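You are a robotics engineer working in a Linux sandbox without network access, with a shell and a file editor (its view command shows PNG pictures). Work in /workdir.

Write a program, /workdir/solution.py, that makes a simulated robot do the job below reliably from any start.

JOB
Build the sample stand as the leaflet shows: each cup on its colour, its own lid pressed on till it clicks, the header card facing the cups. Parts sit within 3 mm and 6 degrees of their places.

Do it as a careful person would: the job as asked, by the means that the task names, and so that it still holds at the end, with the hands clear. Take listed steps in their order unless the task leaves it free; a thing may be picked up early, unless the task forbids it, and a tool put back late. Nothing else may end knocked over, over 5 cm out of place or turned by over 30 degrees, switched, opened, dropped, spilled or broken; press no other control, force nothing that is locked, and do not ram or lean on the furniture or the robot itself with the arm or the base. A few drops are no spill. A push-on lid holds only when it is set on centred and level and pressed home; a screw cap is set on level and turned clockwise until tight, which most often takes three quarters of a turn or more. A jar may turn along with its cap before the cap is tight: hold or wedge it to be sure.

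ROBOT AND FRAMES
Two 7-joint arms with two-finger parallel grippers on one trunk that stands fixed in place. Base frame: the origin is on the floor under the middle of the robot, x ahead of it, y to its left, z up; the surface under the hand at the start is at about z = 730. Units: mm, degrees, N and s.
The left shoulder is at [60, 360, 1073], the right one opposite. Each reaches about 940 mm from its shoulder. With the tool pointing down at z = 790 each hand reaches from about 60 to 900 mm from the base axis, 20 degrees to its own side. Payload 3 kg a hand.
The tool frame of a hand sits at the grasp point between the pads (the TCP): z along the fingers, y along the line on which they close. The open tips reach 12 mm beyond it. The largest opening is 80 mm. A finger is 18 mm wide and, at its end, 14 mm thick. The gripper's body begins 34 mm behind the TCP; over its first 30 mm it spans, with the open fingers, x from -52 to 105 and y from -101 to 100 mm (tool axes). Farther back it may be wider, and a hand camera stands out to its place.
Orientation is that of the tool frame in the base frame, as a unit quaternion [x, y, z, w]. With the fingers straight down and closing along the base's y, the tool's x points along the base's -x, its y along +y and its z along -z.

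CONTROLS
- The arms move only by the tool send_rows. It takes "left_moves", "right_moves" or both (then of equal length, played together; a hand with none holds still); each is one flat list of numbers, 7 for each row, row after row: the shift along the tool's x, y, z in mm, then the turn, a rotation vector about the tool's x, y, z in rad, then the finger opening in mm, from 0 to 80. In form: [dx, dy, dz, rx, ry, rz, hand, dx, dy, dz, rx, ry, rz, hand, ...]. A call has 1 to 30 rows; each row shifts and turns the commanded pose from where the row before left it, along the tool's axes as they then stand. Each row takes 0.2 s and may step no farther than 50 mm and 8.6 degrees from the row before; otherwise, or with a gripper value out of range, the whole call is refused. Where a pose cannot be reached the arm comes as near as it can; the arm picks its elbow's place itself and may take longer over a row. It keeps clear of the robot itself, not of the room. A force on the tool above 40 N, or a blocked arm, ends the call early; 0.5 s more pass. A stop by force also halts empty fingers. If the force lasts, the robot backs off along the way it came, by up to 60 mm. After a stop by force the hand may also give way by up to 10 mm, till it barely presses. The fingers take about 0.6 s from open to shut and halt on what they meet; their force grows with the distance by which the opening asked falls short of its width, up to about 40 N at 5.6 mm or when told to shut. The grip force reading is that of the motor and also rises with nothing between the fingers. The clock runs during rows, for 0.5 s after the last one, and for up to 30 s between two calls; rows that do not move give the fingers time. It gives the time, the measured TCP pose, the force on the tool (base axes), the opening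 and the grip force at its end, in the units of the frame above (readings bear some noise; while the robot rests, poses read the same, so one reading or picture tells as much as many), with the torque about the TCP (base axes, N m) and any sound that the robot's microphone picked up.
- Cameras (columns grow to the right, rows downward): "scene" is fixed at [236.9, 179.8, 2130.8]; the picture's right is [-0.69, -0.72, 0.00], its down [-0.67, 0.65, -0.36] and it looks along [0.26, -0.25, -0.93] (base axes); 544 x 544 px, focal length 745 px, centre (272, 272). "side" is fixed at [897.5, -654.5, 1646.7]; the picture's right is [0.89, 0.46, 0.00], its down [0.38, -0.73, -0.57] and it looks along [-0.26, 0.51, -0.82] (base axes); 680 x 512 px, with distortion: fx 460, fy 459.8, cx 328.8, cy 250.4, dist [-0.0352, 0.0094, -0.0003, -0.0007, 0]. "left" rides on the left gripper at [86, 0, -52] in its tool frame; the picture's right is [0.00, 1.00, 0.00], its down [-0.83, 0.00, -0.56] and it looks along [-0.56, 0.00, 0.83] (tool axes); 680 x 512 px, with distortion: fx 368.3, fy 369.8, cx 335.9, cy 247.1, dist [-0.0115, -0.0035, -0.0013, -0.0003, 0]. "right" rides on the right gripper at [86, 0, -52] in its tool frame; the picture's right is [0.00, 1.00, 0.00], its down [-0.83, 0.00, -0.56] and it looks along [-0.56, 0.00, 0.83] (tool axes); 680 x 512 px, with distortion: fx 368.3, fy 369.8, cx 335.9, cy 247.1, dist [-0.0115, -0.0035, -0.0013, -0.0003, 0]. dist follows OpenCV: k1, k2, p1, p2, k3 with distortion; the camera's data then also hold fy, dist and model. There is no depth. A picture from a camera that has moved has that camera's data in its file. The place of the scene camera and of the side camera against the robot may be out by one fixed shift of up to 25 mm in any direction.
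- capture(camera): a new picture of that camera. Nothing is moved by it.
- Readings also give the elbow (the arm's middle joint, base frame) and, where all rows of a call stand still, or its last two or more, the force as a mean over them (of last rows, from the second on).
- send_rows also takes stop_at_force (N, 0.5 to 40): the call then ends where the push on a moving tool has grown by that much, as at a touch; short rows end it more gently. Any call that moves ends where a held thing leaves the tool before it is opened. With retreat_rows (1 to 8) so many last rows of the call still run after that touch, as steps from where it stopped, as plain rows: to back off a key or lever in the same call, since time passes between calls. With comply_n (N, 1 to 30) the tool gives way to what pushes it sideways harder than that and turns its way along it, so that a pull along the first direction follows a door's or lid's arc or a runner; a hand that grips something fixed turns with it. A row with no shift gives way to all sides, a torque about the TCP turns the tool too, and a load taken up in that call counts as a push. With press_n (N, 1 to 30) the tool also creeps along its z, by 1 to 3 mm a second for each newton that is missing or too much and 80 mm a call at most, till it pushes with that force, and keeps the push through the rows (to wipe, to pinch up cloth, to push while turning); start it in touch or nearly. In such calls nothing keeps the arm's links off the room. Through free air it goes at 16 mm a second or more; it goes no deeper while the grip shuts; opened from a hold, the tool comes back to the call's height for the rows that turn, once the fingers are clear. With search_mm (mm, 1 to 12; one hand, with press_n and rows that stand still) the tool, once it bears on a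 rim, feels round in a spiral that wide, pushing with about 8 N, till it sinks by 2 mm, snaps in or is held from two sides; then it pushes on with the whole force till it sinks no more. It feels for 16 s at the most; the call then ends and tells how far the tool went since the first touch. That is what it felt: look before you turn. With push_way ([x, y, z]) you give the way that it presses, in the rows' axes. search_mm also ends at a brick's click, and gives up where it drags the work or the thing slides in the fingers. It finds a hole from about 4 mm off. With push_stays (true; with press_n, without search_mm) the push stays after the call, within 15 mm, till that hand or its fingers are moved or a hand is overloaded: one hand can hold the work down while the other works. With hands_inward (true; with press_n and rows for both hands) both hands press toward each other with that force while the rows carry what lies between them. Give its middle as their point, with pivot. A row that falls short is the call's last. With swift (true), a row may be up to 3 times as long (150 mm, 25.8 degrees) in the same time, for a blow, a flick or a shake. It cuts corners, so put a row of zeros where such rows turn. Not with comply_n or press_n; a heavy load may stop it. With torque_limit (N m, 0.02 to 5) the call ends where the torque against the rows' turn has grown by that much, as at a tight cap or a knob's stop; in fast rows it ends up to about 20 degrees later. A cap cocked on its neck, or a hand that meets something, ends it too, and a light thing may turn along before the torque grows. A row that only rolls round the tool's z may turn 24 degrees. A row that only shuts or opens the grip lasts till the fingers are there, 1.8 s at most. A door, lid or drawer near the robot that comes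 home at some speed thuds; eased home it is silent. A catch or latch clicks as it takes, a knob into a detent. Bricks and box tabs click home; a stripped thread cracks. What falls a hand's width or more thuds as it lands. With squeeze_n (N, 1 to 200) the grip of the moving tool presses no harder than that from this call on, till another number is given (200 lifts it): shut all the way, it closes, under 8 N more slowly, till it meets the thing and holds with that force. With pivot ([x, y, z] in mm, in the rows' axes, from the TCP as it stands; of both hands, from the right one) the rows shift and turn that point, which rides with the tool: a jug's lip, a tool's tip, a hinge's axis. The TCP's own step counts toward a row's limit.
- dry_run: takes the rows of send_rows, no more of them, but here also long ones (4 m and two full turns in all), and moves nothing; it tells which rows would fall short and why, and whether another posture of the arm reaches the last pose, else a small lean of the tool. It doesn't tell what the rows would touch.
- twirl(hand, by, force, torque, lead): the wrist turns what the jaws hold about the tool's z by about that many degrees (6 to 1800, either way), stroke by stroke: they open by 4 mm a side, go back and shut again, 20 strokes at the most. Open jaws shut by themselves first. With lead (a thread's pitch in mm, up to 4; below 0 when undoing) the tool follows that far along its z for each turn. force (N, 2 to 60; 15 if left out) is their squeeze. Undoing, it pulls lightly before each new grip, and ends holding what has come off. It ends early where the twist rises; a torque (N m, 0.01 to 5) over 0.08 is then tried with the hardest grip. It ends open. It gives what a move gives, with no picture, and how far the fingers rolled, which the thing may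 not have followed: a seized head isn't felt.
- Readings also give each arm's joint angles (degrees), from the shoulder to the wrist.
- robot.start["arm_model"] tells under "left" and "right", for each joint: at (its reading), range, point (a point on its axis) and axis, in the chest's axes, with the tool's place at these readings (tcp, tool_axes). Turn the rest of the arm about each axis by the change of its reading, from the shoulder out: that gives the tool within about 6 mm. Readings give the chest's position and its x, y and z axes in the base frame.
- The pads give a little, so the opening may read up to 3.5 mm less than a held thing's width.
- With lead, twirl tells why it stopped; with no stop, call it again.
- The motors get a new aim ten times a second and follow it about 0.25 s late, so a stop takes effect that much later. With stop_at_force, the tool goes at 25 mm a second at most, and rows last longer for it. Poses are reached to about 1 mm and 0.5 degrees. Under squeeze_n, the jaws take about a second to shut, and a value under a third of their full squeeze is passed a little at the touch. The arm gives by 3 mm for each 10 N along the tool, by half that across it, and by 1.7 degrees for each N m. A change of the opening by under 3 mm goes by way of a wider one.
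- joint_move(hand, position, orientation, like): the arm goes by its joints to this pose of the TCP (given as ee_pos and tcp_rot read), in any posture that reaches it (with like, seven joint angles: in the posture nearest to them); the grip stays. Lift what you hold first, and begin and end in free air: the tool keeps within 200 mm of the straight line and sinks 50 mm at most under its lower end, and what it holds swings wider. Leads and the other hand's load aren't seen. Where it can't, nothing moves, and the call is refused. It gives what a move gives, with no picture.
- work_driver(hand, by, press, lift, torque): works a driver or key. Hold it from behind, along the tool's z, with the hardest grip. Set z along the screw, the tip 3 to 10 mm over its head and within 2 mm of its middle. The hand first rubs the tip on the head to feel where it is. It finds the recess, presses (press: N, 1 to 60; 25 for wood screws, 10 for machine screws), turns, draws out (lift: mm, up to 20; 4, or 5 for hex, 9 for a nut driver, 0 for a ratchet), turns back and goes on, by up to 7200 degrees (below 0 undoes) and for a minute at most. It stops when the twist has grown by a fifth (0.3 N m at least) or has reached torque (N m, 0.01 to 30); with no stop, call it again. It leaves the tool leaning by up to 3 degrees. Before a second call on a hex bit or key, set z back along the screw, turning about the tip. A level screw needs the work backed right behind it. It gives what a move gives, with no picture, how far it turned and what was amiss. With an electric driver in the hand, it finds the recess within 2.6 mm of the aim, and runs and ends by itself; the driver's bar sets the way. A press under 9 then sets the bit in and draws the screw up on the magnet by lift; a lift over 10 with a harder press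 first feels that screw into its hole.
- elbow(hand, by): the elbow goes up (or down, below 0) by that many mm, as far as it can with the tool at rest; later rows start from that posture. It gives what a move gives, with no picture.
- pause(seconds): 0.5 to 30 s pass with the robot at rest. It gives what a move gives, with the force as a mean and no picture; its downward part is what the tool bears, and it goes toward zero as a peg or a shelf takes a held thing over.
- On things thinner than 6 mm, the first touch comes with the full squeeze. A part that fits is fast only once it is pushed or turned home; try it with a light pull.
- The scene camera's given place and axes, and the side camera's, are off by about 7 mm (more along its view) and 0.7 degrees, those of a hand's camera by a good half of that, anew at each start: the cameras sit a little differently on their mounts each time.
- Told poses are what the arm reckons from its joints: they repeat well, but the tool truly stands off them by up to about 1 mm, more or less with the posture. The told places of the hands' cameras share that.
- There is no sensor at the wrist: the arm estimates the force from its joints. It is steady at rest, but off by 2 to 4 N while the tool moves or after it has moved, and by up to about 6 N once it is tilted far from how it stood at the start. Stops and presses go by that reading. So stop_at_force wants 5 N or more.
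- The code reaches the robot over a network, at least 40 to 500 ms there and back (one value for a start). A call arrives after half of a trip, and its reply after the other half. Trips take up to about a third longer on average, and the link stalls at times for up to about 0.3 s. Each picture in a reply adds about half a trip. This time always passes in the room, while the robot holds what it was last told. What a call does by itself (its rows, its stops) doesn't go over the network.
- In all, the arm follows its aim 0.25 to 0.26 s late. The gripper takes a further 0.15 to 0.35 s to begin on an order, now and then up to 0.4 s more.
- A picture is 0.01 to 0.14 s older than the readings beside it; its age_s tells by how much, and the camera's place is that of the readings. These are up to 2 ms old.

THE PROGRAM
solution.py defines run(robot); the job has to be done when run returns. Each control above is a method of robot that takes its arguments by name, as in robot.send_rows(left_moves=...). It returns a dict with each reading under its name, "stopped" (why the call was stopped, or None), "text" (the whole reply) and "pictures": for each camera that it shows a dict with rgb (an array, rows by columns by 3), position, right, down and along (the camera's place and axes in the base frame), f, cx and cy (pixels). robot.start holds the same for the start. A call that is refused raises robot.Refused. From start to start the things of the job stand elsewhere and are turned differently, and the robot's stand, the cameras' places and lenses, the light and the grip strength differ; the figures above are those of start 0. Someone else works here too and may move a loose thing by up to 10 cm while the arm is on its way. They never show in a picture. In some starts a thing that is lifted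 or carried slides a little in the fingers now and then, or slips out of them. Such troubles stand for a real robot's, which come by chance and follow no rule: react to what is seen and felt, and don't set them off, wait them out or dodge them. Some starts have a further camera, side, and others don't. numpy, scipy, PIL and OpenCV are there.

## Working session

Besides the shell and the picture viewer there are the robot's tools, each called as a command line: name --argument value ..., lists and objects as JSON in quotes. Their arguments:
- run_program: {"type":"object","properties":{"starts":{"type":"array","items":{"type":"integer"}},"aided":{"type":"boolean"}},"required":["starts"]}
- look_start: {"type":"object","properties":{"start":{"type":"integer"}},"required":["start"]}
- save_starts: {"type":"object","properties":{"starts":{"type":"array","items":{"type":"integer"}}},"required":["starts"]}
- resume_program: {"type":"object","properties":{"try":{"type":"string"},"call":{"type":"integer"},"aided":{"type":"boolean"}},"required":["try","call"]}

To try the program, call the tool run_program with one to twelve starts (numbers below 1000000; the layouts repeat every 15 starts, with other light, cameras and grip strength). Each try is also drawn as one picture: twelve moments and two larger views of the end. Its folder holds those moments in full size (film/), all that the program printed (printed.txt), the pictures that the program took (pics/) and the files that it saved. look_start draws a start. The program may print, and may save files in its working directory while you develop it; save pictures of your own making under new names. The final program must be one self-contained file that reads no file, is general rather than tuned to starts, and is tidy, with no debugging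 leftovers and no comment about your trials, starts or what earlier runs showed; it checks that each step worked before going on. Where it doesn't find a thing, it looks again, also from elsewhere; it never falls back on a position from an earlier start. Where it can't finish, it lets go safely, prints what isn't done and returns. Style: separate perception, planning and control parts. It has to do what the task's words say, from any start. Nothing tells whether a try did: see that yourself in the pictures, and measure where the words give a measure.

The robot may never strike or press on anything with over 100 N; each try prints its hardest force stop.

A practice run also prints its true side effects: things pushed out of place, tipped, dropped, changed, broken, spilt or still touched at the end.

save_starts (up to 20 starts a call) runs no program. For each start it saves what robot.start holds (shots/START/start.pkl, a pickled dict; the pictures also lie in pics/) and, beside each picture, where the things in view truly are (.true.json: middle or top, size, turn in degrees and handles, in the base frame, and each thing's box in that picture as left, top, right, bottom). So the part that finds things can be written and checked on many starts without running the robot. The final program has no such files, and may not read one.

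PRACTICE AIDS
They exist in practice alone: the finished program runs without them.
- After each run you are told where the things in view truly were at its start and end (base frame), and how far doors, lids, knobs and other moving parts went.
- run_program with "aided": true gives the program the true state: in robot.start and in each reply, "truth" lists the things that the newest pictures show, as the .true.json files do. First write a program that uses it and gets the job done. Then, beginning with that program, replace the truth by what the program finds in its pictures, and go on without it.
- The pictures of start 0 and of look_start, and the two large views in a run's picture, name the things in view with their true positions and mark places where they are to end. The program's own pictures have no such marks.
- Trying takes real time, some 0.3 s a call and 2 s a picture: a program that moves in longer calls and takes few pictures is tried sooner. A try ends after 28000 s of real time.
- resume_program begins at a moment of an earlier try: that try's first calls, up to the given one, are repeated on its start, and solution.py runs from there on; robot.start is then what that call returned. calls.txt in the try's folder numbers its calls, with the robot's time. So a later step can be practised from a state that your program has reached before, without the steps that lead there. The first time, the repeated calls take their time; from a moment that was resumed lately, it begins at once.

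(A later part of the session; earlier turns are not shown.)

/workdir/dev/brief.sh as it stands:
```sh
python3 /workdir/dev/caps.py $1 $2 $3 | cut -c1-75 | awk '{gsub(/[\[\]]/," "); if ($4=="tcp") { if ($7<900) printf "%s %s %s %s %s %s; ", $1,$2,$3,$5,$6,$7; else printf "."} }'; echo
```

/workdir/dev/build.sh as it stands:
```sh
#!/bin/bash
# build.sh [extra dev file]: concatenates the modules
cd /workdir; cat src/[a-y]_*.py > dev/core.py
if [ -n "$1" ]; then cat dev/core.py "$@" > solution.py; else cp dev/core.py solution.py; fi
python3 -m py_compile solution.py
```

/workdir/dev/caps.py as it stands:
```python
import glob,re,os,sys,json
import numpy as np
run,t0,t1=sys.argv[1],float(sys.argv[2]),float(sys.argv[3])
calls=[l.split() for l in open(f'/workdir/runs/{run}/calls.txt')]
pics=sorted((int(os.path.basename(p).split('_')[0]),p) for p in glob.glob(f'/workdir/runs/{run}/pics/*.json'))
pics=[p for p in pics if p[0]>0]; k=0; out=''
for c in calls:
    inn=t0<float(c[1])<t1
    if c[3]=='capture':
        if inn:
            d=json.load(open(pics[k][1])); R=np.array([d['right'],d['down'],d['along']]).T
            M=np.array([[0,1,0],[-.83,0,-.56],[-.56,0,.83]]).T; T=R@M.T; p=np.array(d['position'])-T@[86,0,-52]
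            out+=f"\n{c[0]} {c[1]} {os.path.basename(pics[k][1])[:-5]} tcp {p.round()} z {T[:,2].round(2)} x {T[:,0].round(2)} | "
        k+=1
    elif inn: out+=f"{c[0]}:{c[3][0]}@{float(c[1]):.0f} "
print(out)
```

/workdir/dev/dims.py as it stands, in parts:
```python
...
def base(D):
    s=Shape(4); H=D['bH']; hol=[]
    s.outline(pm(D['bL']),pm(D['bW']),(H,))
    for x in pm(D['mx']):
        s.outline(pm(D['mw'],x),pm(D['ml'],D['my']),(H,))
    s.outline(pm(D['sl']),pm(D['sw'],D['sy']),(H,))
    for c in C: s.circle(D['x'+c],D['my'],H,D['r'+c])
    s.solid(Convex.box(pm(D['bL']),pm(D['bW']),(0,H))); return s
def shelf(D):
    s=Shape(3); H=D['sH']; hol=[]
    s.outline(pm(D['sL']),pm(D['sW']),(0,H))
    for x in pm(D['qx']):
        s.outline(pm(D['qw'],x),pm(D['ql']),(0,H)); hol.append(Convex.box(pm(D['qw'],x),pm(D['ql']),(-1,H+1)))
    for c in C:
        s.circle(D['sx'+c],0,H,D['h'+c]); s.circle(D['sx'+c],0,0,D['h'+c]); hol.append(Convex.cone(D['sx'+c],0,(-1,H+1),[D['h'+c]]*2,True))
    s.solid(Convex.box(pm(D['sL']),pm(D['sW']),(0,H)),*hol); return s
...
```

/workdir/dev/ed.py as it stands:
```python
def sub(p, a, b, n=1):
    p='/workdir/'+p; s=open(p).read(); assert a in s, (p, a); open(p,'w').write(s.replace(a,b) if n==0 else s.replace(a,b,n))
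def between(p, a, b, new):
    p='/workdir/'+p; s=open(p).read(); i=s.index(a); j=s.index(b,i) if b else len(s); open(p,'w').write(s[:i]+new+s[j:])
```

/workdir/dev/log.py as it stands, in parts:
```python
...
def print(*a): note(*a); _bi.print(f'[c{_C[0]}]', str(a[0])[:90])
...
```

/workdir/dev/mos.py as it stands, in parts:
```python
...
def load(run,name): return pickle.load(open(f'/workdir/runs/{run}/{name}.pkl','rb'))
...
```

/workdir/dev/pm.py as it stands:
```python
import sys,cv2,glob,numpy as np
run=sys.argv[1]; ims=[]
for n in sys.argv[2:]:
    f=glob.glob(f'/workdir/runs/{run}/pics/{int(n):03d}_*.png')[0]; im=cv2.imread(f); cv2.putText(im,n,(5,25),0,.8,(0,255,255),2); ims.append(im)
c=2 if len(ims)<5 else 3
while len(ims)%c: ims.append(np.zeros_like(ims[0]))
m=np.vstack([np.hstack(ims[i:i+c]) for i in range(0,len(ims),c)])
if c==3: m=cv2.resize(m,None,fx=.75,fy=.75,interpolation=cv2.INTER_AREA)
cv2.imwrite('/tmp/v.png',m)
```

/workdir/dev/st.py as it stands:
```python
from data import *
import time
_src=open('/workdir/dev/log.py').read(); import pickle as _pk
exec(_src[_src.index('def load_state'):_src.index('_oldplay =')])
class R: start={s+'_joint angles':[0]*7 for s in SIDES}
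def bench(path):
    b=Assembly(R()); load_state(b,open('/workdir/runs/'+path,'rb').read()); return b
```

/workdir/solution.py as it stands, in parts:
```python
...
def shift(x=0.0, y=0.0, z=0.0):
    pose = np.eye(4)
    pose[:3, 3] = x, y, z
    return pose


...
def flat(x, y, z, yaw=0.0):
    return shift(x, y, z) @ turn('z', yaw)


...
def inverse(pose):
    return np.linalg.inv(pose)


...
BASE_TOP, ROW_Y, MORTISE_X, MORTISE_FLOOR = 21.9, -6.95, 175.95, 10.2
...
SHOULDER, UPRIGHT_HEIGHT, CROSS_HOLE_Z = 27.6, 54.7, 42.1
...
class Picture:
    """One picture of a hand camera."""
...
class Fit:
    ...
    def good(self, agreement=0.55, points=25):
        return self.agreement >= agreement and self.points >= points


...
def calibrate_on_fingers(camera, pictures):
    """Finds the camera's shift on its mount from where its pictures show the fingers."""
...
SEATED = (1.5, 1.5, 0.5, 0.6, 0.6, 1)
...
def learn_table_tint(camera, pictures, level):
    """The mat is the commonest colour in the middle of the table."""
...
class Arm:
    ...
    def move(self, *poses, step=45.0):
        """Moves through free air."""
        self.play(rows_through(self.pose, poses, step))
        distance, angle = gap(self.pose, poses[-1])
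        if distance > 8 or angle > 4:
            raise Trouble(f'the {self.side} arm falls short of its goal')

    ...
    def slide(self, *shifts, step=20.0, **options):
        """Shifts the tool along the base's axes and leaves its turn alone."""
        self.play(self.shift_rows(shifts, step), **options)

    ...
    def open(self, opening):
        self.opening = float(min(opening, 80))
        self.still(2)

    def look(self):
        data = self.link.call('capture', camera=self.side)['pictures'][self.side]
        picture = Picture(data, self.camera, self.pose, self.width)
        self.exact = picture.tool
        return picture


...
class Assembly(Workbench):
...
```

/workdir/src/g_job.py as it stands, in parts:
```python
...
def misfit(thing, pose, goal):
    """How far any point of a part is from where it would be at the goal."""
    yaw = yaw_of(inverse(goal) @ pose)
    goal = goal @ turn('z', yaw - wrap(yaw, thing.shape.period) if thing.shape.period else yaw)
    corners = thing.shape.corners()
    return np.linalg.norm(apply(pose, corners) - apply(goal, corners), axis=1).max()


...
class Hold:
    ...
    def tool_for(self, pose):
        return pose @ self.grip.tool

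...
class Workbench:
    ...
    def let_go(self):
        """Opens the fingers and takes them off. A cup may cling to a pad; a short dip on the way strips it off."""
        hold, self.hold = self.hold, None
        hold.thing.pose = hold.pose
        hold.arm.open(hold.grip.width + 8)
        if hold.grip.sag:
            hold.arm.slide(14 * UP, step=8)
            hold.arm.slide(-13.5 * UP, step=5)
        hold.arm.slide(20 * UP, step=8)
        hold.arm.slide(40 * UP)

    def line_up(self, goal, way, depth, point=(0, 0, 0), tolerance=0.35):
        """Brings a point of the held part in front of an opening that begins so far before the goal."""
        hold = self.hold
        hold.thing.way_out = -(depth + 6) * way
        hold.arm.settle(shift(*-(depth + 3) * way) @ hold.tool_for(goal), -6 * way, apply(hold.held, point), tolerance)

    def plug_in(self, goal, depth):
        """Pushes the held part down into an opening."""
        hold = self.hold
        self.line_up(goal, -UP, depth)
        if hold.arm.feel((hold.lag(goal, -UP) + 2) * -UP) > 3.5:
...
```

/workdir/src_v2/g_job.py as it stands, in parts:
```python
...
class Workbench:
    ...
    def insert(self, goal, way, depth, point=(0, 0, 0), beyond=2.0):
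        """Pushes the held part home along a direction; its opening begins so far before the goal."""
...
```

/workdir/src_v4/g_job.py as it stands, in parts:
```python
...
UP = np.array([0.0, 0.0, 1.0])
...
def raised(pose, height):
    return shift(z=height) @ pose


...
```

```bash
cd /workdir; cd dev; python3 - <<'EOF'
from ed import *
sub('src/g_job.py', """        \"\"\"Opens the fingers and takes them off. A cup may cling to a pad; a short dip on the way strips it off.\"\"\"
""", "")
sub('src/g_job.py', """        if hold.grip.sag:
            hold.arm.slide(14 * UP, step=8)
            hold.arm.slide(-13.5 * UP, step=5)
        hold.arm.slide(20 * UP, step=8)
        hold.arm.slide(40 * UP)
""", """        if hold.grip.sag:
            self.strip_off(hold.thing, hold.arm)
        else:
            hold.arm.slide(20 * UP, step=8)
        hold.arm.slide(40 * UP)

    def strip_off(self, cup, arm):
        \"\"\"A cup may cling to a pad. So the open fingers rise a little, and dip again as long as it comes along.\"\"\"
        low = arm.pose
        for rise in (14, 14, 18, 11, 16, 20):
            arm.move(low, step=5)
            arm.slide(rise * UP, step=8)
            fit = self.see(cup, [arm.look()], SEATED)
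            if fit.good(0.45) and misfit(cup, fit.pose, cup.pose) < 7:
                break
""")
EOF
cd ..; ls runs/045_start47/pics | grep left.png | head -5; cat > dev/unstick.py <<'EOF'

import glob, json
def rawpic(run,n,cam,opening):
    f=glob.glob(f'/workdir/runs/{run}/pics/{n:03d}_*.json')[0]; d=json.load(open(f)); d['rgb']=cv2.imread(f[:-4]+'png')[...,::-1].copy()
    T=shift(*d['position']); T[:3,:3]=Rotation.from_matrix(np.array([d['right'],d['down'],d['along']]).T).as_matrix()
    return Picture(d,cam,T@inverse(cam.told_mount),opening)
def setup(robot):
    job = Assembly(robot); arm = job.arms['left']
    ns = [int(f.split('/')[-1][:3]) for f in sorted(glob.glob('/workdir/runs/045_start47/pics/*_left.png'))][1:8]
    pics = [rawpic('045_start47', n, arm.camera, 80) for n in ns]
    calibrate_on_fingers(arm.camera, pics[:3]); learn_table_tint(arm.camera, pics, 730)
    job.base.pose = flat(589, 65, 730, -90)
    job.shelf.pose = flat(582, 65, 730 + MORTISE_FLOOR + SHOULDER, -90)
    job.cups[2].pose = flat(582, 76, 730 + BASE_TOP)
    cup = job.cups[3]; cup.pose = flat(582, 9.5, 730 + BASE_TOP)
    return job, arm, cup
def run(robot):
    job, arm, cup = setup(robot)
    see = job.see
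    def spy(*a):
        f = see(*a); print(round(f.agreement, 2), f.points, misfit(cup, f.pose, cup.pose).round(1)); return f
    job.see = spy
    arm.open(52.8 + 8)
    job.strip_off(cup, arm)
    arm.slide(40 * UP)
EOF
dev/build.sh dev/unstick.py; grep -n "told_mount" src/*.py | head -3; python3 - <<'EOF'
import sys,pickle; sys.path.insert(0,'/workdir')
import solution as s
class R: 
    start={'left_joint angles':[0]*7,'right_joint angles':[0]*7}
job,arm,cup=s.setup(R)
for run,n in (('054_start47',327),('054_start47',330),('054_start47',334),('051_start47',327),('051_start47',332)):
    p=s.rawpic(run,n,arm.camera,60.8); f=job.see(cup,[p],s.SEATED); print(run,n,round(f.agreement,2),f.points,s.misfit(cup,f.pose,cup.pose).round(1))
EOF
```

```text
000_left.png
011_left.png
014_left.png
018_left.png
021_left.png
src/c_vision.py:39:    def told_mount(self):
src/c_vision.py:51:        self.tool = self.told @ inverse(camera.told_mount)
numpy/_core/fromnumeric.py:3860: RuntimeWarning: Mean of empty slice.
  return _methods._mean(a, axis=axis, dtype=dtype,
numpy/_core/_methods.py:144: RuntimeWarning: invalid value encountered in scalar divide
  ret = ret.dtype.type(ret / rcount)
Traceback (most recent call last):
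  File "<stdin>", line 5, in <module>
  File "/workdir/solution.py", line 2678, in setup
    pics = [rawpic('045_start47', n, arm.camera, 80) for n in ns]
            ~~~~~~^^^^^^^^^^^^^^^^^^^^^^^^^^^^^^^^^^
  File "/workdir/solution.py", line 2674, in rawpic
    return Picture(d,cam,T@inverse(cam.told_mount),opening)
                                   ^^^^^^^^^^^^^^
  File "/workdir/solution.py", line 526, in told_mount
    return twist(np.median(self.mounts, axis=0))
  File "/workdir/solution.py", line 54, in twist
    pose = shift(*v[:3])
                  ~^^^^
IndexError: invalid index to scalar variable.
```

```bash
cd /workdir; sed -n 28,62p src/c_vision.py; sed -i "s|    pics = \[rawpic('045_start47', n, arm.camera, 80) for n in ns\]|    arm.camera.mounts.append(np.array(MOUNT0)); pics = [rawpic('045_start47', n, arm.camera, 80) for n in ns]|" dev/unstick.py; cd dev; python3 - <<'EOF'
from st import *
b=bench('048_start49/state_289.pkl'); print(np.median(b.arms['left'].camera.mounts,axis=0).tolist())
open('/workdir/dev/unstick.py','a').write('MOUNT0 = %r\n'%np.median(b.arms['left'].camera.mounts,axis=0).tolist())
EOF
cd ..; dev/build.sh dev/unstick.py; python3 - <<'EOF'
import sys,pickle; sys.path.insert(0,'/workdir')
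import solution as s
class R: 
    start={'left_joint angles':[0]*7,'right_joint angles':[0]*7}
job,arm,cup=s.setup(R)
for run,n in (('054_start47',327),('054_start47',330),('054_start47',334),('051_start47',327),('051_start47',332)):
    p=s.rawpic(run,n,arm.camera,60.8); f=job.see(cup,[p],s.SEATED); print(run,n,round(f.agreement,2),f.points,s.misfit(cup,f.pose,cup.pose).round(1))
EOF
```

```text
class Camera:
    """What is known of one hand's camera."""

    def __init__(self):
        self.mounts = []
        self.correction = np.eye(4)
        self.table_tint = None

    @property
    def told_mount(self):
        return twist(np.median(self.mounts, axis=0))


class Picture:
    """One picture of a hand camera."""

    def __init__(self, data, camera, tool, opening):
        self.camera, self.opening = camera, opening
        self.told = shift(*data['position'])
        self.told[:3, :3] = Rotation.from_matrix(np.array([data['right'], data['down'], data['along']]).T).as_matrix()
        camera.mounts.append(untwist(inverse(tool) @ self.told))
        self.tool = self.told @ inverse(camera.told_mount)
        self.nudge = np.eye(4)
        self.focal = np.array([data['f'], data.get('fy', data['f'])])
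        self.centre = np.array([data['cx'], data['cy']]) - 0.4
        self.distortion = np.array(data.get('dist', np.zeros(5)), float)
        self.rgb = np.asarray(data['rgb'])
        self.smooth = cv2.GaussianBlur(self.rgb.astype(np.float32), (0, 0), 0.8)
        self.size = np.array(self.rgb.shape[1::-1])
        self.grain = np.median(np.linalg.norm(self.smooth[::4, 1:] - self.smooth[::4, :-1], axis=2))
        self.fingers = finger_shape(opening)

    @property
[86.56036172840004, -0.032681403484275506, -52.099695800304175, -26.787474009344677, -26.819906251623735, 87.01498459056155]
054_start47 327 0.15 159 1.1
054_start47 330 0.56 158 1.1
054_start47 334 0.62 158 1.3
051_start47 327 0.12 154 0.3
051_start47 332 0.58 160 1.1
```

```bash
cd /workdir; sed -i 's/if fit.good(0.45) and misfit(cup, fit.pose, cup.pose) < 7:/if fit.good(0.35) and misfit(cup, fit.pose, cup.pose) < 7:/' src/g_job.py; dev/build.sh dev/unstick.py
```

```text
(no output)
```

resume_program --try "045_start47" --call 286

```text
start 47: the program ran to its end; ended at 493 s after 8 calls; force stops 0; side effects: none; picture: runs/056_start47/film.png
truly, at the start (base frame, mm): sample stand base middle [589.0, 65.0, 741.0], turned -90.0 degrees; holed shelf middle [697.0, 74.0, 734.0], turned -93.0 degrees; wooden upright middle [469.0, 208.0, 758.0], turned 114.0 degrees; dark cross peg middle [419.0, 80.0, 734.0], turned -69.0 degrees; wooden upright middle [756.0, 309.0, 758.0], turned 41.0 degrees; dark cross peg middle [516.0, -223.0, 734.0], turned -82.0 degrees; header card middle [816.0, -211.0, 793.0], turned -101.0 degrees; yellow sample cup middle [370.0, 185.0, 751.0], turned -3.0 degrees; green sample cup middle [679.0, 475.0, 753.0], turned -168.0 degrees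; red sample cup middle [477.0, 428.0, 755.0], turned -26.0 degrees; blue sample cup middle [659.0, 347.0, 758.0], turned -58.0 degrees; black sample cup middle [853.0, 412.0, 762.0], turned 28.0 degrees; yellow cup lid middle [757.0, -310.0, 737.0], turned -84.0 degrees; green cup lid middle [602.0, -290.0, 737.0], turned -21.0 degrees; red cup lid middle [671.0, -193.0, 737.0], turned 73.0 degrees; blue cup lid middle [363.0, -53.0, 737.0], turned 76.0 degrees
truly, at the end (base frame, mm): sample stand base middle [589.0, 65.0, 741.0], turned -90.0 degrees; holed shelf middle [581.0, 65.0, 772.0], turned -90.0 degrees; wooden upright middle [582.0, 241.0, 768.0], turned 90.0 degrees; dark cross peg middle [582.0, 241.0, 781.0], turned 90.0 degrees; wooden upright middle [582.0, -111.0, 768.0], turned -90.0 degrees; dark cross peg middle [580.0, -110.0, 781.0], turned 90.0 degrees; header card middle [816.0, -211.0, 793.0], turned -101.0 degrees; yellow sample cup middle [581.0, 197.0, 773.0], turned 28.0 degrees; green sample cup middle [581.0, 139.0, 775.0], turned 163.0 degrees; red sample cup middle [581.0, 76.0, 777.0], turned -83.0 degrees; blue sample cup middle [582.0, 9.0, 780.0], turned -55.0 degrees; black sample cup middle [853.0, 412.0, 762.0], turned 28.0 degrees; yellow cup lid middle [757.0, -310.0, 737.0], turned -84.0 degrees; green cup lid middle [602.0, -290.0, 737.0], turned -21.0 degrees; red cup lid middle [671.0, -193.0, 737.0], turned 73.0 degrees; blue cup lid middle [363.0, -53.0, 737.0], turned 76.0 degrees
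0.17 163 3.0
0.55 155 0.7
```

```bash
cd /workdir; cd dev; python3 - <<'EOF'
from ed import *
between('src/g_job.py', "    def strip_off(self, cup, arm):", "    def line_up(", '''    def strip_off(self, cup, arm):
        """A cup may cling to a pad. So the open fingers rise a little, and dip again as long as it comes along."""
        low, sunk = arm.pose, [raised(cup.pose, -depth) for depth in (2.5, 5, 7.5)]
        for rise in (14, 14, 18, 11, 16):
            arm.slide(rise * UP, step=8)
            if self.see(cup, [arm.look()], SEATED, *sunk).good(0.35):
                break
            arm.move(low, step=5)

''')
sub('src/g_job.py', """            self.strip_off(hold.thing, hold.arm)
        else:
            hold.arm.slide(20 * UP, step=8)
        hold.arm.slide(40 * UP)
""", """            self.strip_off(hold.thing, hold.arm)
        high = raised(hold.tool_for(hold.thing.pose), 60)
        hold.arm.slide(20 * UP, step=8)
        hold.arm.slide((high - hold.arm.pose)[2, 3] * UP)
""")
EOF
cd ..; grep -n "def let_go" -A26 src/g_job.py; cat dev/ed.py; bash dev/brief.sh 045_start54 0 9999 | cut -c1-6000
```

```text
342:    def let_go(self):
343-        hold, self.hold = self.hold, None
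344-        hold.thing.pose = hold.pose
345-        hold.arm.open(hold.grip.width + 8)
346-        if hold.grip.sag:
347-            self.strip_off(hold.thing, hold.arm)
348-        high = raised(hold.tool_for(hold.thing.pose), 60)
349-        hold.arm.slide(20 * UP, step=8)
350-        hold.arm.slide((high - hold.arm.pose)[2, 3] * UP)
351-
352-    def strip_off(self, cup, arm):
353-        """A cup may cling to a pad. So the open fingers rise a little, and dip again as long as it comes along."""
354-        low, sunk = arm.pose, [raised(cup.pose, -depth) for depth in (2.5, 5, 7.5)]
355-        for rise in (14, 14, 18, 11, 16):
356-            arm.slide(rise * UP, step=8)
357-            if self.see(cup, [arm.look()], SEATED, *sunk).good(0.35):
358-                break
359-            arm.move(low, step=5)
360-
361-    def line_up(self, goal, way, depth, point=(0, 0, 0), tolerance=0.35):
362-        """Brings a point of the held part in front of an opening that begins so far before the goal."""
363-        hold = self.hold
364-        hold.thing.way_out = -(depth + 6) * way
365-        hold.arm.settle(shift(*-(depth + 3) * way) @ hold.tool_for(goal), -6 * way, apply(hold.held, point), tolerance)
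366-
367-    def plug_in(self, goal, depth):
368-        """Pushes the held part down into an opening."""
def sub(p, a, b, n=1):
    p='/workdir/'+p; s=open(p).read(); assert a in s, (p, a); open(p,'w').write(s.replace(a,b) if n==0 else s.replace(a,b,n))
def between(p, a, b, new):
    p='/workdir/'+p; s=open(p).read(); i=s.index(a); j=s.index(b,i) if b else len(s); open(p,'w').write(s[:i]+new+s[j:])
..............56 130.1 068_left 778. 113. 840.; 63 141.1 077_left 779. 113. 789.; 66 147.6 081_left 612. 237. 811.; 75 158.3 091_left 613. 238. 784.; 79 163.5 095_left 613. 238. 844.; 83 168.8 100_left 507. 161. 839.; 90 179.2 108_left 505. 163. 788.; 93 185.7 111_left 463. -64. 798.; 96 189.6 115_left 599. -114. 811.; 104 199.0 123_left 598. -114. 784.; 108 205.0 128_left 599. -114. 843.; 112 209.4 132_left 711. 44. 808.; 119 217.6 140_left 711. 44. 759.; 122 220.8 143_left 604. 40. 823.; 126 225.6 148_left 604. 40. 809.; 130 229.0 152_left 604. 40. 824.; 133 233.6 155_left 604. 40. 782.; 137 238.1 160_left 604. 40. 841.; 143 249.9 166_right 520. -58. 809.; 151 260.1 175_right 522. -59. 759.; 154 267.4 179_right 519. -111. 801.; 159 274.9 184_right 572. -114. 792.; 160 276.7 185_right 572. -114. 792.; 164 282.6 190_right 573. -113. 852.; 169 293.4 195_right 726. -200. 809.; 177 303.5 204_right 725. -199. 759.; 181 316.5 209_right 449. 112. 758.; 184 321.0 212_right 534. 241. 800.; 188 327.4 216_right 589. 238. 791.; 189 328.3 217_right 589. 238. 791.; 193 333.1 221_right 590. 238. 851.; 199 346.1 228_left 804. 437. 825.; 206 356.4 236_left 802. 436. 778.; 210 365.5 240_left 480. 192. 781.; 213 368.7 243_left 612. 194. 825.; 217 374.5 248_left 611. 193. 790.; 221 380.7 252_left 611. 194. 850.; 225 384.6 256_left 499. 274. 828.; 232 394.2 264_left 499. 275. 783.; 235 400.1 267_left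 609. 136. 830.; 240 407.8 272_left 608. 135. 791.; 244 413.8 277_left 608. 136. 851.; 248 418.6 281_left 785. 330. 832.; 255 428.7 288_left 787. 329. 786.; 258 434.6 292_left 731. 112. 791.; 261 439.0 295_left 606. 75. 832.; 267 449.4 301_left 605. 74. 790.; 271 456.2 305_left 605. 74. 850.; 275 461.5 310_left 599. 397. 838.; 282 471.3 317_left 598. 397. 791.; 285 479.4 320_left 496. 47. 799.; 288 484.5 324_left 603. 7. 840.; 291 491.9 327_left 603. 7. 798.; 295 499.4 331_left 602. 7. 858.; 299 505.7 335_left 695. 334. 844.; 306 515.5 343_left 694. 333. 800.; 309 524.3 346_left 495. 1. 804.; 312 529.4 349_left 600. -63. 847.; 315 536.3 353_left 600. -62. 804.; 319 544.1 357_left 600. -62. 864.; 323 550.4 361_left 474. -138. 809.; 331 560.8 369_left 473. -138. 759.; 335 566.9 374_left 430. 72. 759.; 347 592.3 386_left 453. 67. 895.; 350 596.3 390_left 444. 95. 895.; 353 601.6 393_left 405. 73. 894.; 358 611.8 399_right 430. 48. 895.; ..............411 720.1 455_left 429. 1. 806.; 418 729.7 462_left 430. 2. 758.; 422 735.9 466_left 462. 156. 759.; 434 759.1 479_left 485. 150. 894.; 437 763.2 482_left 474. 177. 895.; 440 768.4 485_left 436. 155. 895.; 445 777.7 490_right 462. 130. 895.; ..............500 885.2 548_left 432. 118. 810.; 507 894.5 555_left 433. 119. 759.; 510 898.8 558_left 612. 194. 829.; 518 911.1 566_left 611. 194. 855.; 524 923.6 573_right 488. -276. 809.; 531 933.4 580_right 489. -276. 759.; 535 942.5 584_right 480. 128. 776.; 538 945.9 587_right 608. 135. 834.; 547 960.1 596_right 609. 136. 857.; 551 966.3 600_right 632. -203. 809.; 558 976.0 608_right 632. -203. 758.; 561 983.2 611_right 481. 76. 789.; 564 986.5 614_right 606. 74. 836.; 572 999.7 622_right 605. 75. 860.; 576 1007.7 626_right 736. -265. 809.; 583 1017.1 633_right 737. -266. 758.; 586 1023.9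 636_right 715. -79. 793.; 589 1027.4 640_right 603. 6. 841.; 599 1042.7 650_right 604. 7. 868.; 603 1049.5 654_right 365. -201. 809.; 615 1073.7 666_left 365. -175. 895.; 620 1083.9 672_right 339. -201. 895.; 623 1088.0 675_right 359. -226. 896.; 626 1092.0 678_right 387. -214. 895.; ..............682 1198.9 735_right 402. -125. 809.; 689 1208.5 743_right 402. -124. 758.; 692 1213.6 746_right 600. -63. 850.; 699 1226.9 753_right 601. -61. 877.; 703 1234.5 757_right 841. -241. 895.; 710 1246.3 764_right 842. -241. 855.; 713 1250.8 767_right 720. -47. 860.; 716 1254.1 770_right 655. 59. 862.; 722 1263.6 776_right 646. 60. 834.; 726 1270.0 781_right 646. 60. 894.; 
```

```bash
cd /workdir; cd dev; python3 - <<'EOF'
from ed import *
between('src/g_job.py', "    def let_go(self):", "    def strip_off(", '''    def let_go(self):
        hold, self.hold = self.hold, None
        hold.thing.pose, high = hold.pose, raised(hold.arm.pose, 60)
        hold.arm.open(hold.grip.width + 8)
        if hold.grip.sag:
            self.strip_off(hold.thing, hold.arm)
        hold.arm.slide(20 * UP, step=8)
        hold.arm.slide((high - hold.arm.pose)[:3, 3])

''')
EOF
cd ..; python3 dev/pm.py 045_start54 369 374 462 466 654 672;  bash dev/brief.sh 045_start50 200 480 | cut -c1-2500
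```

```text
118 207.7 138_left 704. 18. 758.; 121 210.7 142_left 597. 24. 823.; 126 217.4 147_left 596. 25. 781.; 130 221.6 151_left 596. 25. 841.; 136 246.4 158_right 794. -192. 811.; 143 254.7 166_right 794. -193. 761.; 146 259.7 169_right 512. -284. 760.; 149 262.8 172_right 379. -216. 770.; 158 280.1 183_left 381. -191. 895.; 164 294.4 189_right 355. -216. 896.; 167 298.4 193_right 374. -239. 895.; 170 302.4 196_right 402. -229. 895.; 175 311.2 202_right 395. -232. 808.; 182 319.7 209_right 395. -233. 759.; 185 324.0 212_right 576. -255. 772.; 188 327.5 215_right 671. -157. 798.; 193 335.5 221_right 617. -156. 791.; 194 336.7 222_right 617. -156. 791.; 198 341.9 226_right 616. -157. 851.; 202 359.7 231_right 675. -377. 812.; 214 378.2 244_right 647. -363. 894.; 217 382.1 247_right 630. -387. 895.; 220 386.0 250_right 647. -413. 895.; 223 389.9 253_right 676. -401. 896.; ..............
```

View /tmp/v.png

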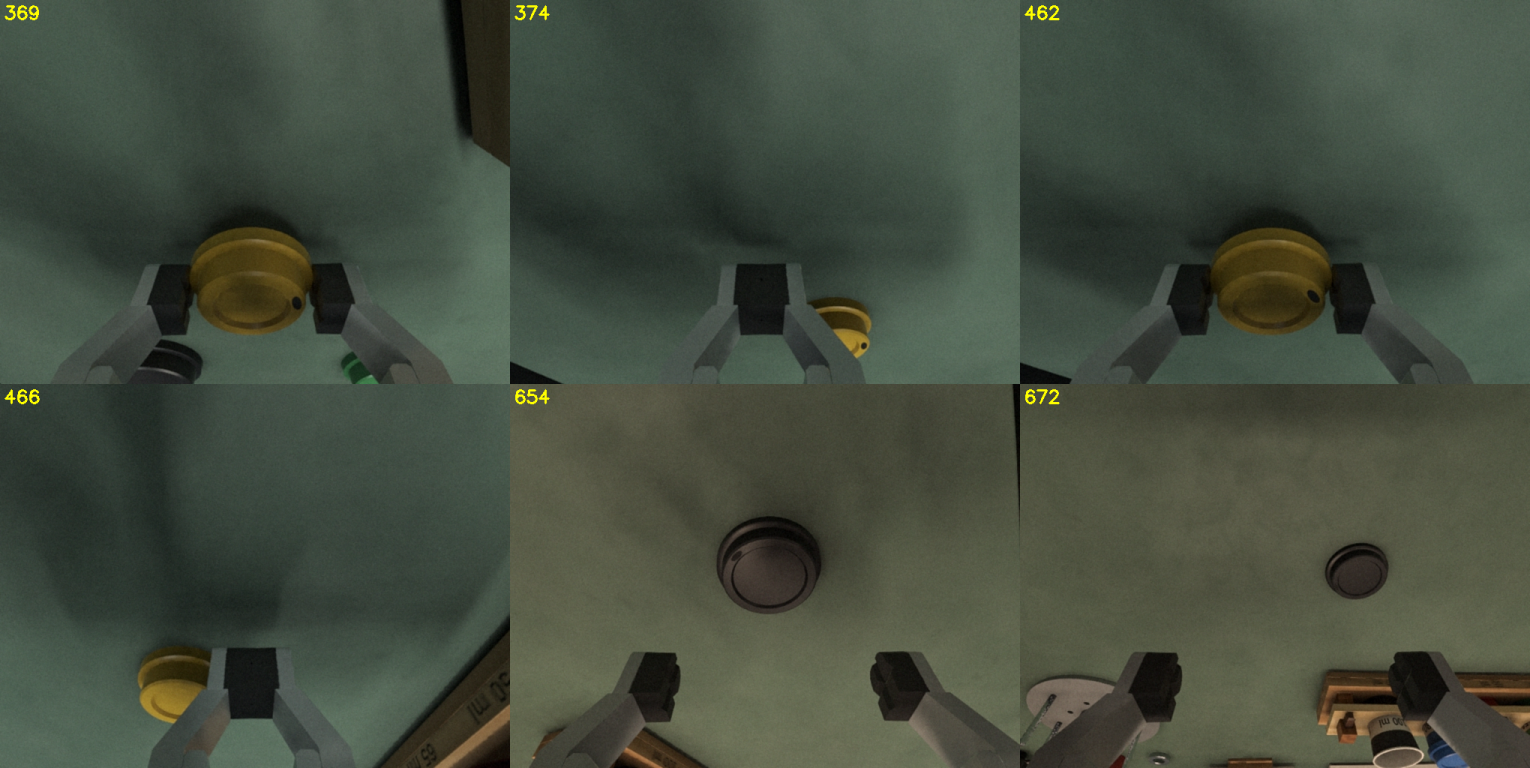

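```bash
cd /workdir; python3 dev/caps.py 045_start50 350 380; python3 dev/caps.py 045_start50 480 540 | cut -c1-200 | tail -8; python3 dev/pm.py 045_start50 231 244; python3 -c "
import cv2; m=cv2.imread('/tmp/v.png'); cv2.imwrite('/tmp/v.png',cv2.resize(m,None,fx=.8,fy=.8,interpolation=cv2.INTER_AREA))"
```

```text
199:d@356 200:d@356 201:s@360 
202 359.7 231_right tcp [ 675. -377.  812.] z [-0.27 -0.2  -0.94] x [-0.75 -0.57  0.34] | 203:s@361 204:s@362 205:s@364 206:s@366 207:p@367 208:s@368 209:s@370 210:d@370 211:s@373 212:d@374 213:s@378 
214 378.2 244_right tcp [ 647. -363.  894.] z [ 0. -0. -1.] x [-0.26  0.97 -0.  ] | 215:d@378 
274:d@489 275:d@489 276:s@496 277:s@498 
278 497.7 312_right tcp [ 569. -397.  807.] z [ 0. -0. -1.] x [-0.51  0.86 -0.  ] | 279:s@499 280:s@500 281:s@502 282:s@504 283:p@505 284:s@506 
285 506.2 319_right tcp [ 569. -397.  759.] z [ 0. -0. -1.] x [-0.5   0.87 -0.  ] | 286:d@507 287:s@512 
288 511.9 322_right tcp [ 389. -337.  759.] z [-0.01 -0.01 -1.  ] x [-0.77 -0.64  0.02] | 289:d@512 290:s@515 
291 515.1 326_right tcp [ 379. -215.  768.] z [ 0.01  0.01 -1.  ] x [-0.7  -0.71 -0.01] | 292:s@518 293:s@519 294:s@520 295:s@522 296:d@522 297:s@526 298:d@526 299:s@532 
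300 532.3 335_left tcp [ 381. -191.  893.] z [ 0.  0. -1.] x [-0.  1.  0.] | 301:d@532 302:s@538 
```

View /tmp/v.png

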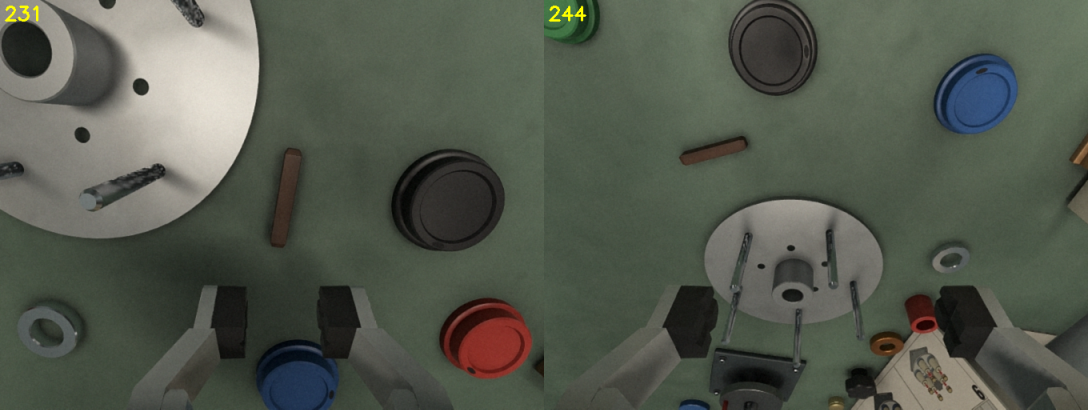

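```bash
cd /workdir; grep -n "slack" src/*.py; grep -n "def card_shape" -A48 src/b_parts.py; grep -n "CARD_\|SLOT_\|HOLDER_" src/b_parts.py | head -5; bash dev/brief.sh 045_start46 0 9999 | sed 's/\.\.\.\.\.\.\.\.\.\.\.\.\.\./\n/g' | tail -n +3 | head -1 | tr ';' '\n' | tail -14
```

```text
src/a_geom.py:146:    A doubtful share of its patches of colour may look wrong, and it may lean by its slack about its x.
src/a_geom.py:151:        self.doubtful, self.slack = 0.0, 0.0
src/b_parts.py:154:    shape.slack = 2.0
src/c_vision.py:253:    stiffness, change = 1 / np.square(np.hypot(spread, [0, 0, 0, shape.slack, 0, 0])), np.zeros(6)
src/d_detect.py:129:    return [pose @ turn('x', angle) for angle in np.arange(-4, 5) * shape.slack / 2] if shape.slack else [pose]
151:def card_shape():
152-    """The header card; its print faces -y."""
153-    shape = Shape(3.0, stand=CARD_SEAT)
154-    shape.slack = 2.0
155-    size = span(79.7), span(2.5), (0, CARD_HEIGHT)
156-    shape.outline(*size)
157-    shape.line((-79.7, -2.5, CARD_BAND), (79.7, -2.5, CARD_BAND))
158-    shape.solid(Convex.box(*size))
159-    shape.spacing = 1.0
160-    shape.outline(*size[:2], (CARD_HEIGHT,))
161-    shape.paint('teal', lattice(range(-75, 76, 25), [-2.5], (CARD_BAND + 4, CARD_HEIGHT - 4)))
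162-    shape.paint('pale', lattice(range(-75, 76, 25), [-2.5], (CARD_BAND - 5, 34)))
163-    shape.paint('teal', lattice(span(87), [-2.5], (65, 85, 105)), False)
164-    shape.paint('wood', lattice((-34, -17, 0, 17, 34), (-15, -8), [HOLDER_TOP - CARD_SEAT]))
165-    shape.mark('teal', (0, -2.5, (CARD_BAND + CARD_HEIGHT) / 2), 11000)
166-    shape.mark('wood', (0, -14, 10), 3000)
167-    return shape
168-
169-
170-def holder_shape():
171-    """The wooden foot in which the card stands at first."""
172-    shape = Shape(2.5)
173-    blocks = [(span(HOLDER_HALF), (0, CARD_SEAT))] + [((y * 3.0, y * 19.0), (CARD_SEAT, HOLDER_TOP)) for y in (-1, 1)]
174-    for ys, zs in blocks:
175-        shape.outline(span(39.9), ys, zs)
176-        shape.solid(Convex.box(span(39.9), ys, zs))
177-    return shape
178-
179-
180-def finger_shape(opening):
181-    """The two fingers in the tool frame, with the edges that the hand's own camera sees."""
182-    shape = Shape(1.0)
183-    front, tip, heel = 9.6, 9.4, -4.8
184-    for side in (-1, 1):
185-        face, inner, back, outer = (side * (opening / 2 + y) for y in (-0.5, 2.5, 8.85, 13.6))
186-        shape.line((front, inner, tip), (front, back, tip))
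187-        shape.line((front, back, tip - 1), (front, back, heel))
188-        shape.line((front, outer, tip - 2), (front, outer, heel))
189-        shape.line((-front, inner, heel), (-front, back, heel))
190-        shape.line((-front, back, heel), (front, back, heel))
191-        shape.solid(Convex.box(span(9.8), (face, outer + side), (heel - 0.5, 11)))
192-        shape.solid(Convex.box(span(11), (back - side, side * (opening / 2 + 27)), (-36, heel)))
193-    return shape
194-
195-
196-@dataclass(eq=False)
197-class Thing:
198-    """A part with the pose at which it was last seen, or None while that is not known. Its seat is its pose on
199-    the base once it is mounted. It was last brought to the tried seat; the way out is the shift that frees it there."""
16:SLOT_Y, SLOT_FLOOR = 34.1, 10.0
21:CARD_HEIGHT, CARD_BAND, CARD_SEAT = 114.5, 57.0, 6.1
22:HOLDER_HALF, HOLDER_TOP = 25.0, 21.0
32:    pockets.append((span(80.85), span(2.95, SLOT_Y), SLOT_FLOOR))
153:    shape = Shape(3.0, stand=CARD_SEAT)
 614 1036.0 661_right 761. -299. 809.
 621 1044.4 668_right 761. -300. 758.
 624 1049.5 672_right 479. -143. 757.
 627 1053.7 675_right 582. -60. 849.
 639 1071.0 687_right 581. -60. 875.
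 643 1078.3 691_right 777. -164. 894.
 650 1088.3 698_right 777. -164. 853.
 653 1092.4 701_right 689. -32. 859.
 656 1095.5 704_right 630. 67. 861.
 668 1118.2 717_left 655. 59. 895.
 671 1122.0 720_left 643. 88. 894.
 674 1127.0 723_left 605. 66. 895.
 679 1137.5 728_right 630. 41. 894.
 
```

```bash
cd /workdir; dev/build.sh; awk 'length>120' solution.py | wc -l; sed -n 1,40p solution.py; grep -nE "print\(|open\(|pickle|debug|TODO|trial|start [0-9]" solution.py | grep -v "arm.open\|def open\|in_the_open"; cp solution.py dev/clean_057.py; rm -rf src_v8; cp -r src src_v8
```

```text
0
"""Builds the cup sample stand: uprights, shelf, pegs, cups, lids and header card.

Units are mm, degrees, N and s. A pose is a 4 x 4 matrix in the robot's base frame.
"""
import itertools
import re
from collections import Counter
from contextlib import suppress
from dataclasses import dataclass, replace
from functools import cached_property

import cv2
import numpy as np
from scipy import ndimage, sparse
from scipy.spatial.transform import Rotation


# ======================================================================================
# Geometry
# ======================================================================================

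UP = np.array([0.0, 0.0, 1.0])


def shift(x=0.0, y=0.0, z=0.0):
    pose = np.eye(4)
    pose[:3, 3] = x, y, z
    return pose


def turn(axis, degrees):
    a, b = {'x': (1, 2), 'y': (2, 0), 'z': (0, 1)}[axis]
    c, s = np.cos(np.radians(degrees)), np.sin(np.radians(degrees))
    pose = np.eye(4)
    pose[a, a], pose[a, b], pose[b, a], pose[b, b] = c, -s, s, c
    return pose


def flat(x, y, z, yaw=0.0):
    return shift(x, y, z) @ turn('z', yaw)
2651:                print(f'Trouble: {trouble}.')
2664:            print(f'Stopped: {error!r}.')
2666:    print(f'Not in place: {", ".join(missing)}.' if missing else 'The stand is built.')
```

run_program --starts '[57,58]'

```text
start 57: the program ran to its end; ended at 1757 s after 993 calls; force stops 0; side effects: none; picture: runs/057_start57/film.png
truly, at the start (base frame, mm): sample stand base middle [493.0, -10.0, 741.0], turned 70.0 degrees; holed shelf middle [696.0, -43.0, 734.0], turned -92.0 degrees; wooden upright middle [794.0, 109.0, 758.0], turned 166.0 degrees; dark cross peg middle [784.0, 38.0, 734.0], turned -110.0 degrees; wooden upright middle [669.0, 244.0, 758.0], turned 21.0 degrees; dark cross peg middle [775.0, -195.0, 734.0], turned -27.0 degrees; header card middle [912.0, -245.0, 793.0], turned -69.0 degrees; yellow sample cup middle [369.0, 329.0, 751.0], turned -116.0 degrees; green sample cup middle [561.0, 257.0, 753.0], turned 56.0 degrees; red sample cup middle [815.0, 344.0, 755.0], turned -175.0 degrees; blue sample cup middle [558.0, 353.0, 758.0], turned -4.0 degrees; black sample cup middle [645.0, 404.0, 762.0], turned 171.0 degrees; yellow cup lid middle [456.0, -288.0, 737.0], turned -83.0 degrees; green cup lid middle [678.0, -384.0, 737.0], turned 131.0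 degrees; red cup lid middle [683.0, -299.0, 737.0], turned 98.0 degrees; blue cup lid middle [796.0, -313.0, 737.0], turned -114.0 degrees
truly, at the end (base frame, mm): sample stand base middle [493.0, -10.0, 741.0], turned 70.0 degrees; holed shelf middle [500.0, -12.0, 772.0], turned 70.0 degrees; wooden upright middle [561.0, 152.0, 768.0], turned 70.0 degrees; dark cross peg middle [561.0, 152.0, 781.0], turned 70.0 degrees; wooden upright middle [438.0, -178.0, 768.0], turned 70.0 degrees; dark cross peg middle [438.0, -177.0, 781.0], turned 70.0 degrees; header card middle [616.0, -279.0, 788.0], turned 7.0 degrees; yellow sample cup middle [454.0, -137.0, 773.0], turned 178.0 degrees; green sample cup middle [474.0, -82.0, 775.0], turned 21.0 degrees; red sample cup middle [496.0, -23.0, 777.0], turned 165.0 degrees; blue sample cup middle [519.0, 40.0, 780.0], turned 141.0 degrees; black sample cup middle [543.0, 104.0, 784.0], turned 107.0 degrees; yellow cup lid middle [454.0, -137.0, 797.0], turned -87.0 degrees; green cup lid middle [474.0, -82.0, 802.0], turned 124.0 degrees; red cup lid middle [496.0, -23.0, 805.0], turned 140.0 degrees; blue cup lid middle [519.0, 40.0, 811.0], turned -14.0 degrees
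Trouble: the card is not in the fingers as it was taken.
Trouble: the card is not to be seen.
Trouble: the card is not to be seen.
Trouble: the card is not to be seen.
Trouble: the card is not to be seen.
Trouble: the card is not to be seen.
Not in place: card.

start 58: the program ran to its end; ended at 892 s after 527 calls; force stops 0; side effects: none; picture: runs/057_start58/film.png
truly, at the start (base frame, mm): sample stand base middle [598.0, -102.0, 741.0], turned -85.0 degrees; holed shelf middle [712.0, -85.0, 734.0], turned -90.0 degrees; wooden upright middle [633.0, 283.0, 758.0], turned -149.0 degrees; dark cross peg middle [752.0, -319.0, 734.0], turned -46.0 degrees; wooden upright middle [799.0, -39.0, 758.0], turned -47.0 degrees; dark cross peg middle [789.0, -254.0, 734.0], turned 127.0 degrees; header card middle [877.0, -358.0, 793.0], turned -87.0 degrees; yellow sample cup middle [561.0, 238.0, 751.0], turned -127.0 degrees; green sample cup middle [451.0, -64.0, 753.0], turned 86.0 degrees; red sample cup middle [719.0, 290.0, 755.0], turned -108.0 degrees; blue sample cup middle [437.0, 162.0, 758.0], turned 128.0 degrees; black sample cup middle [695.0, 180.0, 762.0], turned 161.0 degrees; yellow cup lid middle [368.0, -167.0, 737.0], turned 56.0 degrees; green cup lid middle [739.0, -402.0, 737.0], turned 13.0 degrees; red cup lid middle [646.0, -390.0, 737.0], turned 62.0 degrees; blue cup lid middle [399.0, -288.0, 737.0], turned 150.0 degrees
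truly, at the end (base frame, mm): sample stand base middle [598.0, -102.0, 741.0], turned -85.0 degrees; holed shelf middle [591.0, -103.0, 772.0], turned -85.0 degrees; wooden upright middle [576.0, 72.0, 768.0], turned -85.0 degrees; dark cross peg middle [606.0, -279.0, 781.0], turned -85.0 degrees; wooden upright middle [606.0, -278.0, 768.0], turned -85.0 degrees; dark cross peg middle [576.0, 72.0, 781.0], turned 95.0 degrees; header card middle [632.0, -99.0, 797.0], turned -85.0 degrees; yellow sample cup middle [580.0, 29.0, 773.0], turned -122.0 degrees; green sample cup middle [585.0, -29.0, 775.0], turned 32.0 degrees; red sample cup middle [590.0, -91.0, 777.0], turned -136.0 degrees; blue sample cup middle [596.0, -158.0, 780.0], turned 118.0 degrees; black sample cup middle [602.0, -227.0, 784.0], turned 162.0 degrees; yellow cup lid middle [580.0, 29.0, 797.0], turned 91.0 degrees; green cup lid middle [585.0, -29.0, 802.0], turned 51.0 degrees; red cup lid middle [590.0, -91.0, 805.0], turned 9.0 degrees; blue cup lid middle [596.0, -158.0, 811.0], turned 35.0 degrees
The stand is built.
```

```bash
cd /workdir; bash dev/brief.sh 057_start57 0 9999 | sed 's/\.\.\.\.\.\.\.\.\.\.\.\.\.\./\n/g' | sed -n 2p | tr ';' '\n' | tail -14; ls runs/057_start57/film | tail -3
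```

```text
 448 702.4 491_right 518. 39. 876.
 452 709.8 496_right 481. -466. 811.
 460 719.6 504_right 481. -466. 758.
 464 733.1 508_right 415. 185. 759.
 467 736.7 511_right 543. 105. 850.
 479 752.5 524_right 543. 105. 884.
 484 764.5 529_right 911. -247. 894.
 492 777.9 537_right 875. -258. 855.
 496 786.5 541_right 560. -289. 871.
 507 805.1 553_right 557. -263. 895.
 510 808.8 556_right 539. -288. 895.
 513 812.6 559_right 557. -312. 895.
 516 816.6 562_right 586. -300. 896.
 
09_1259s.png
10_1568s.png
11_1757s.png
```

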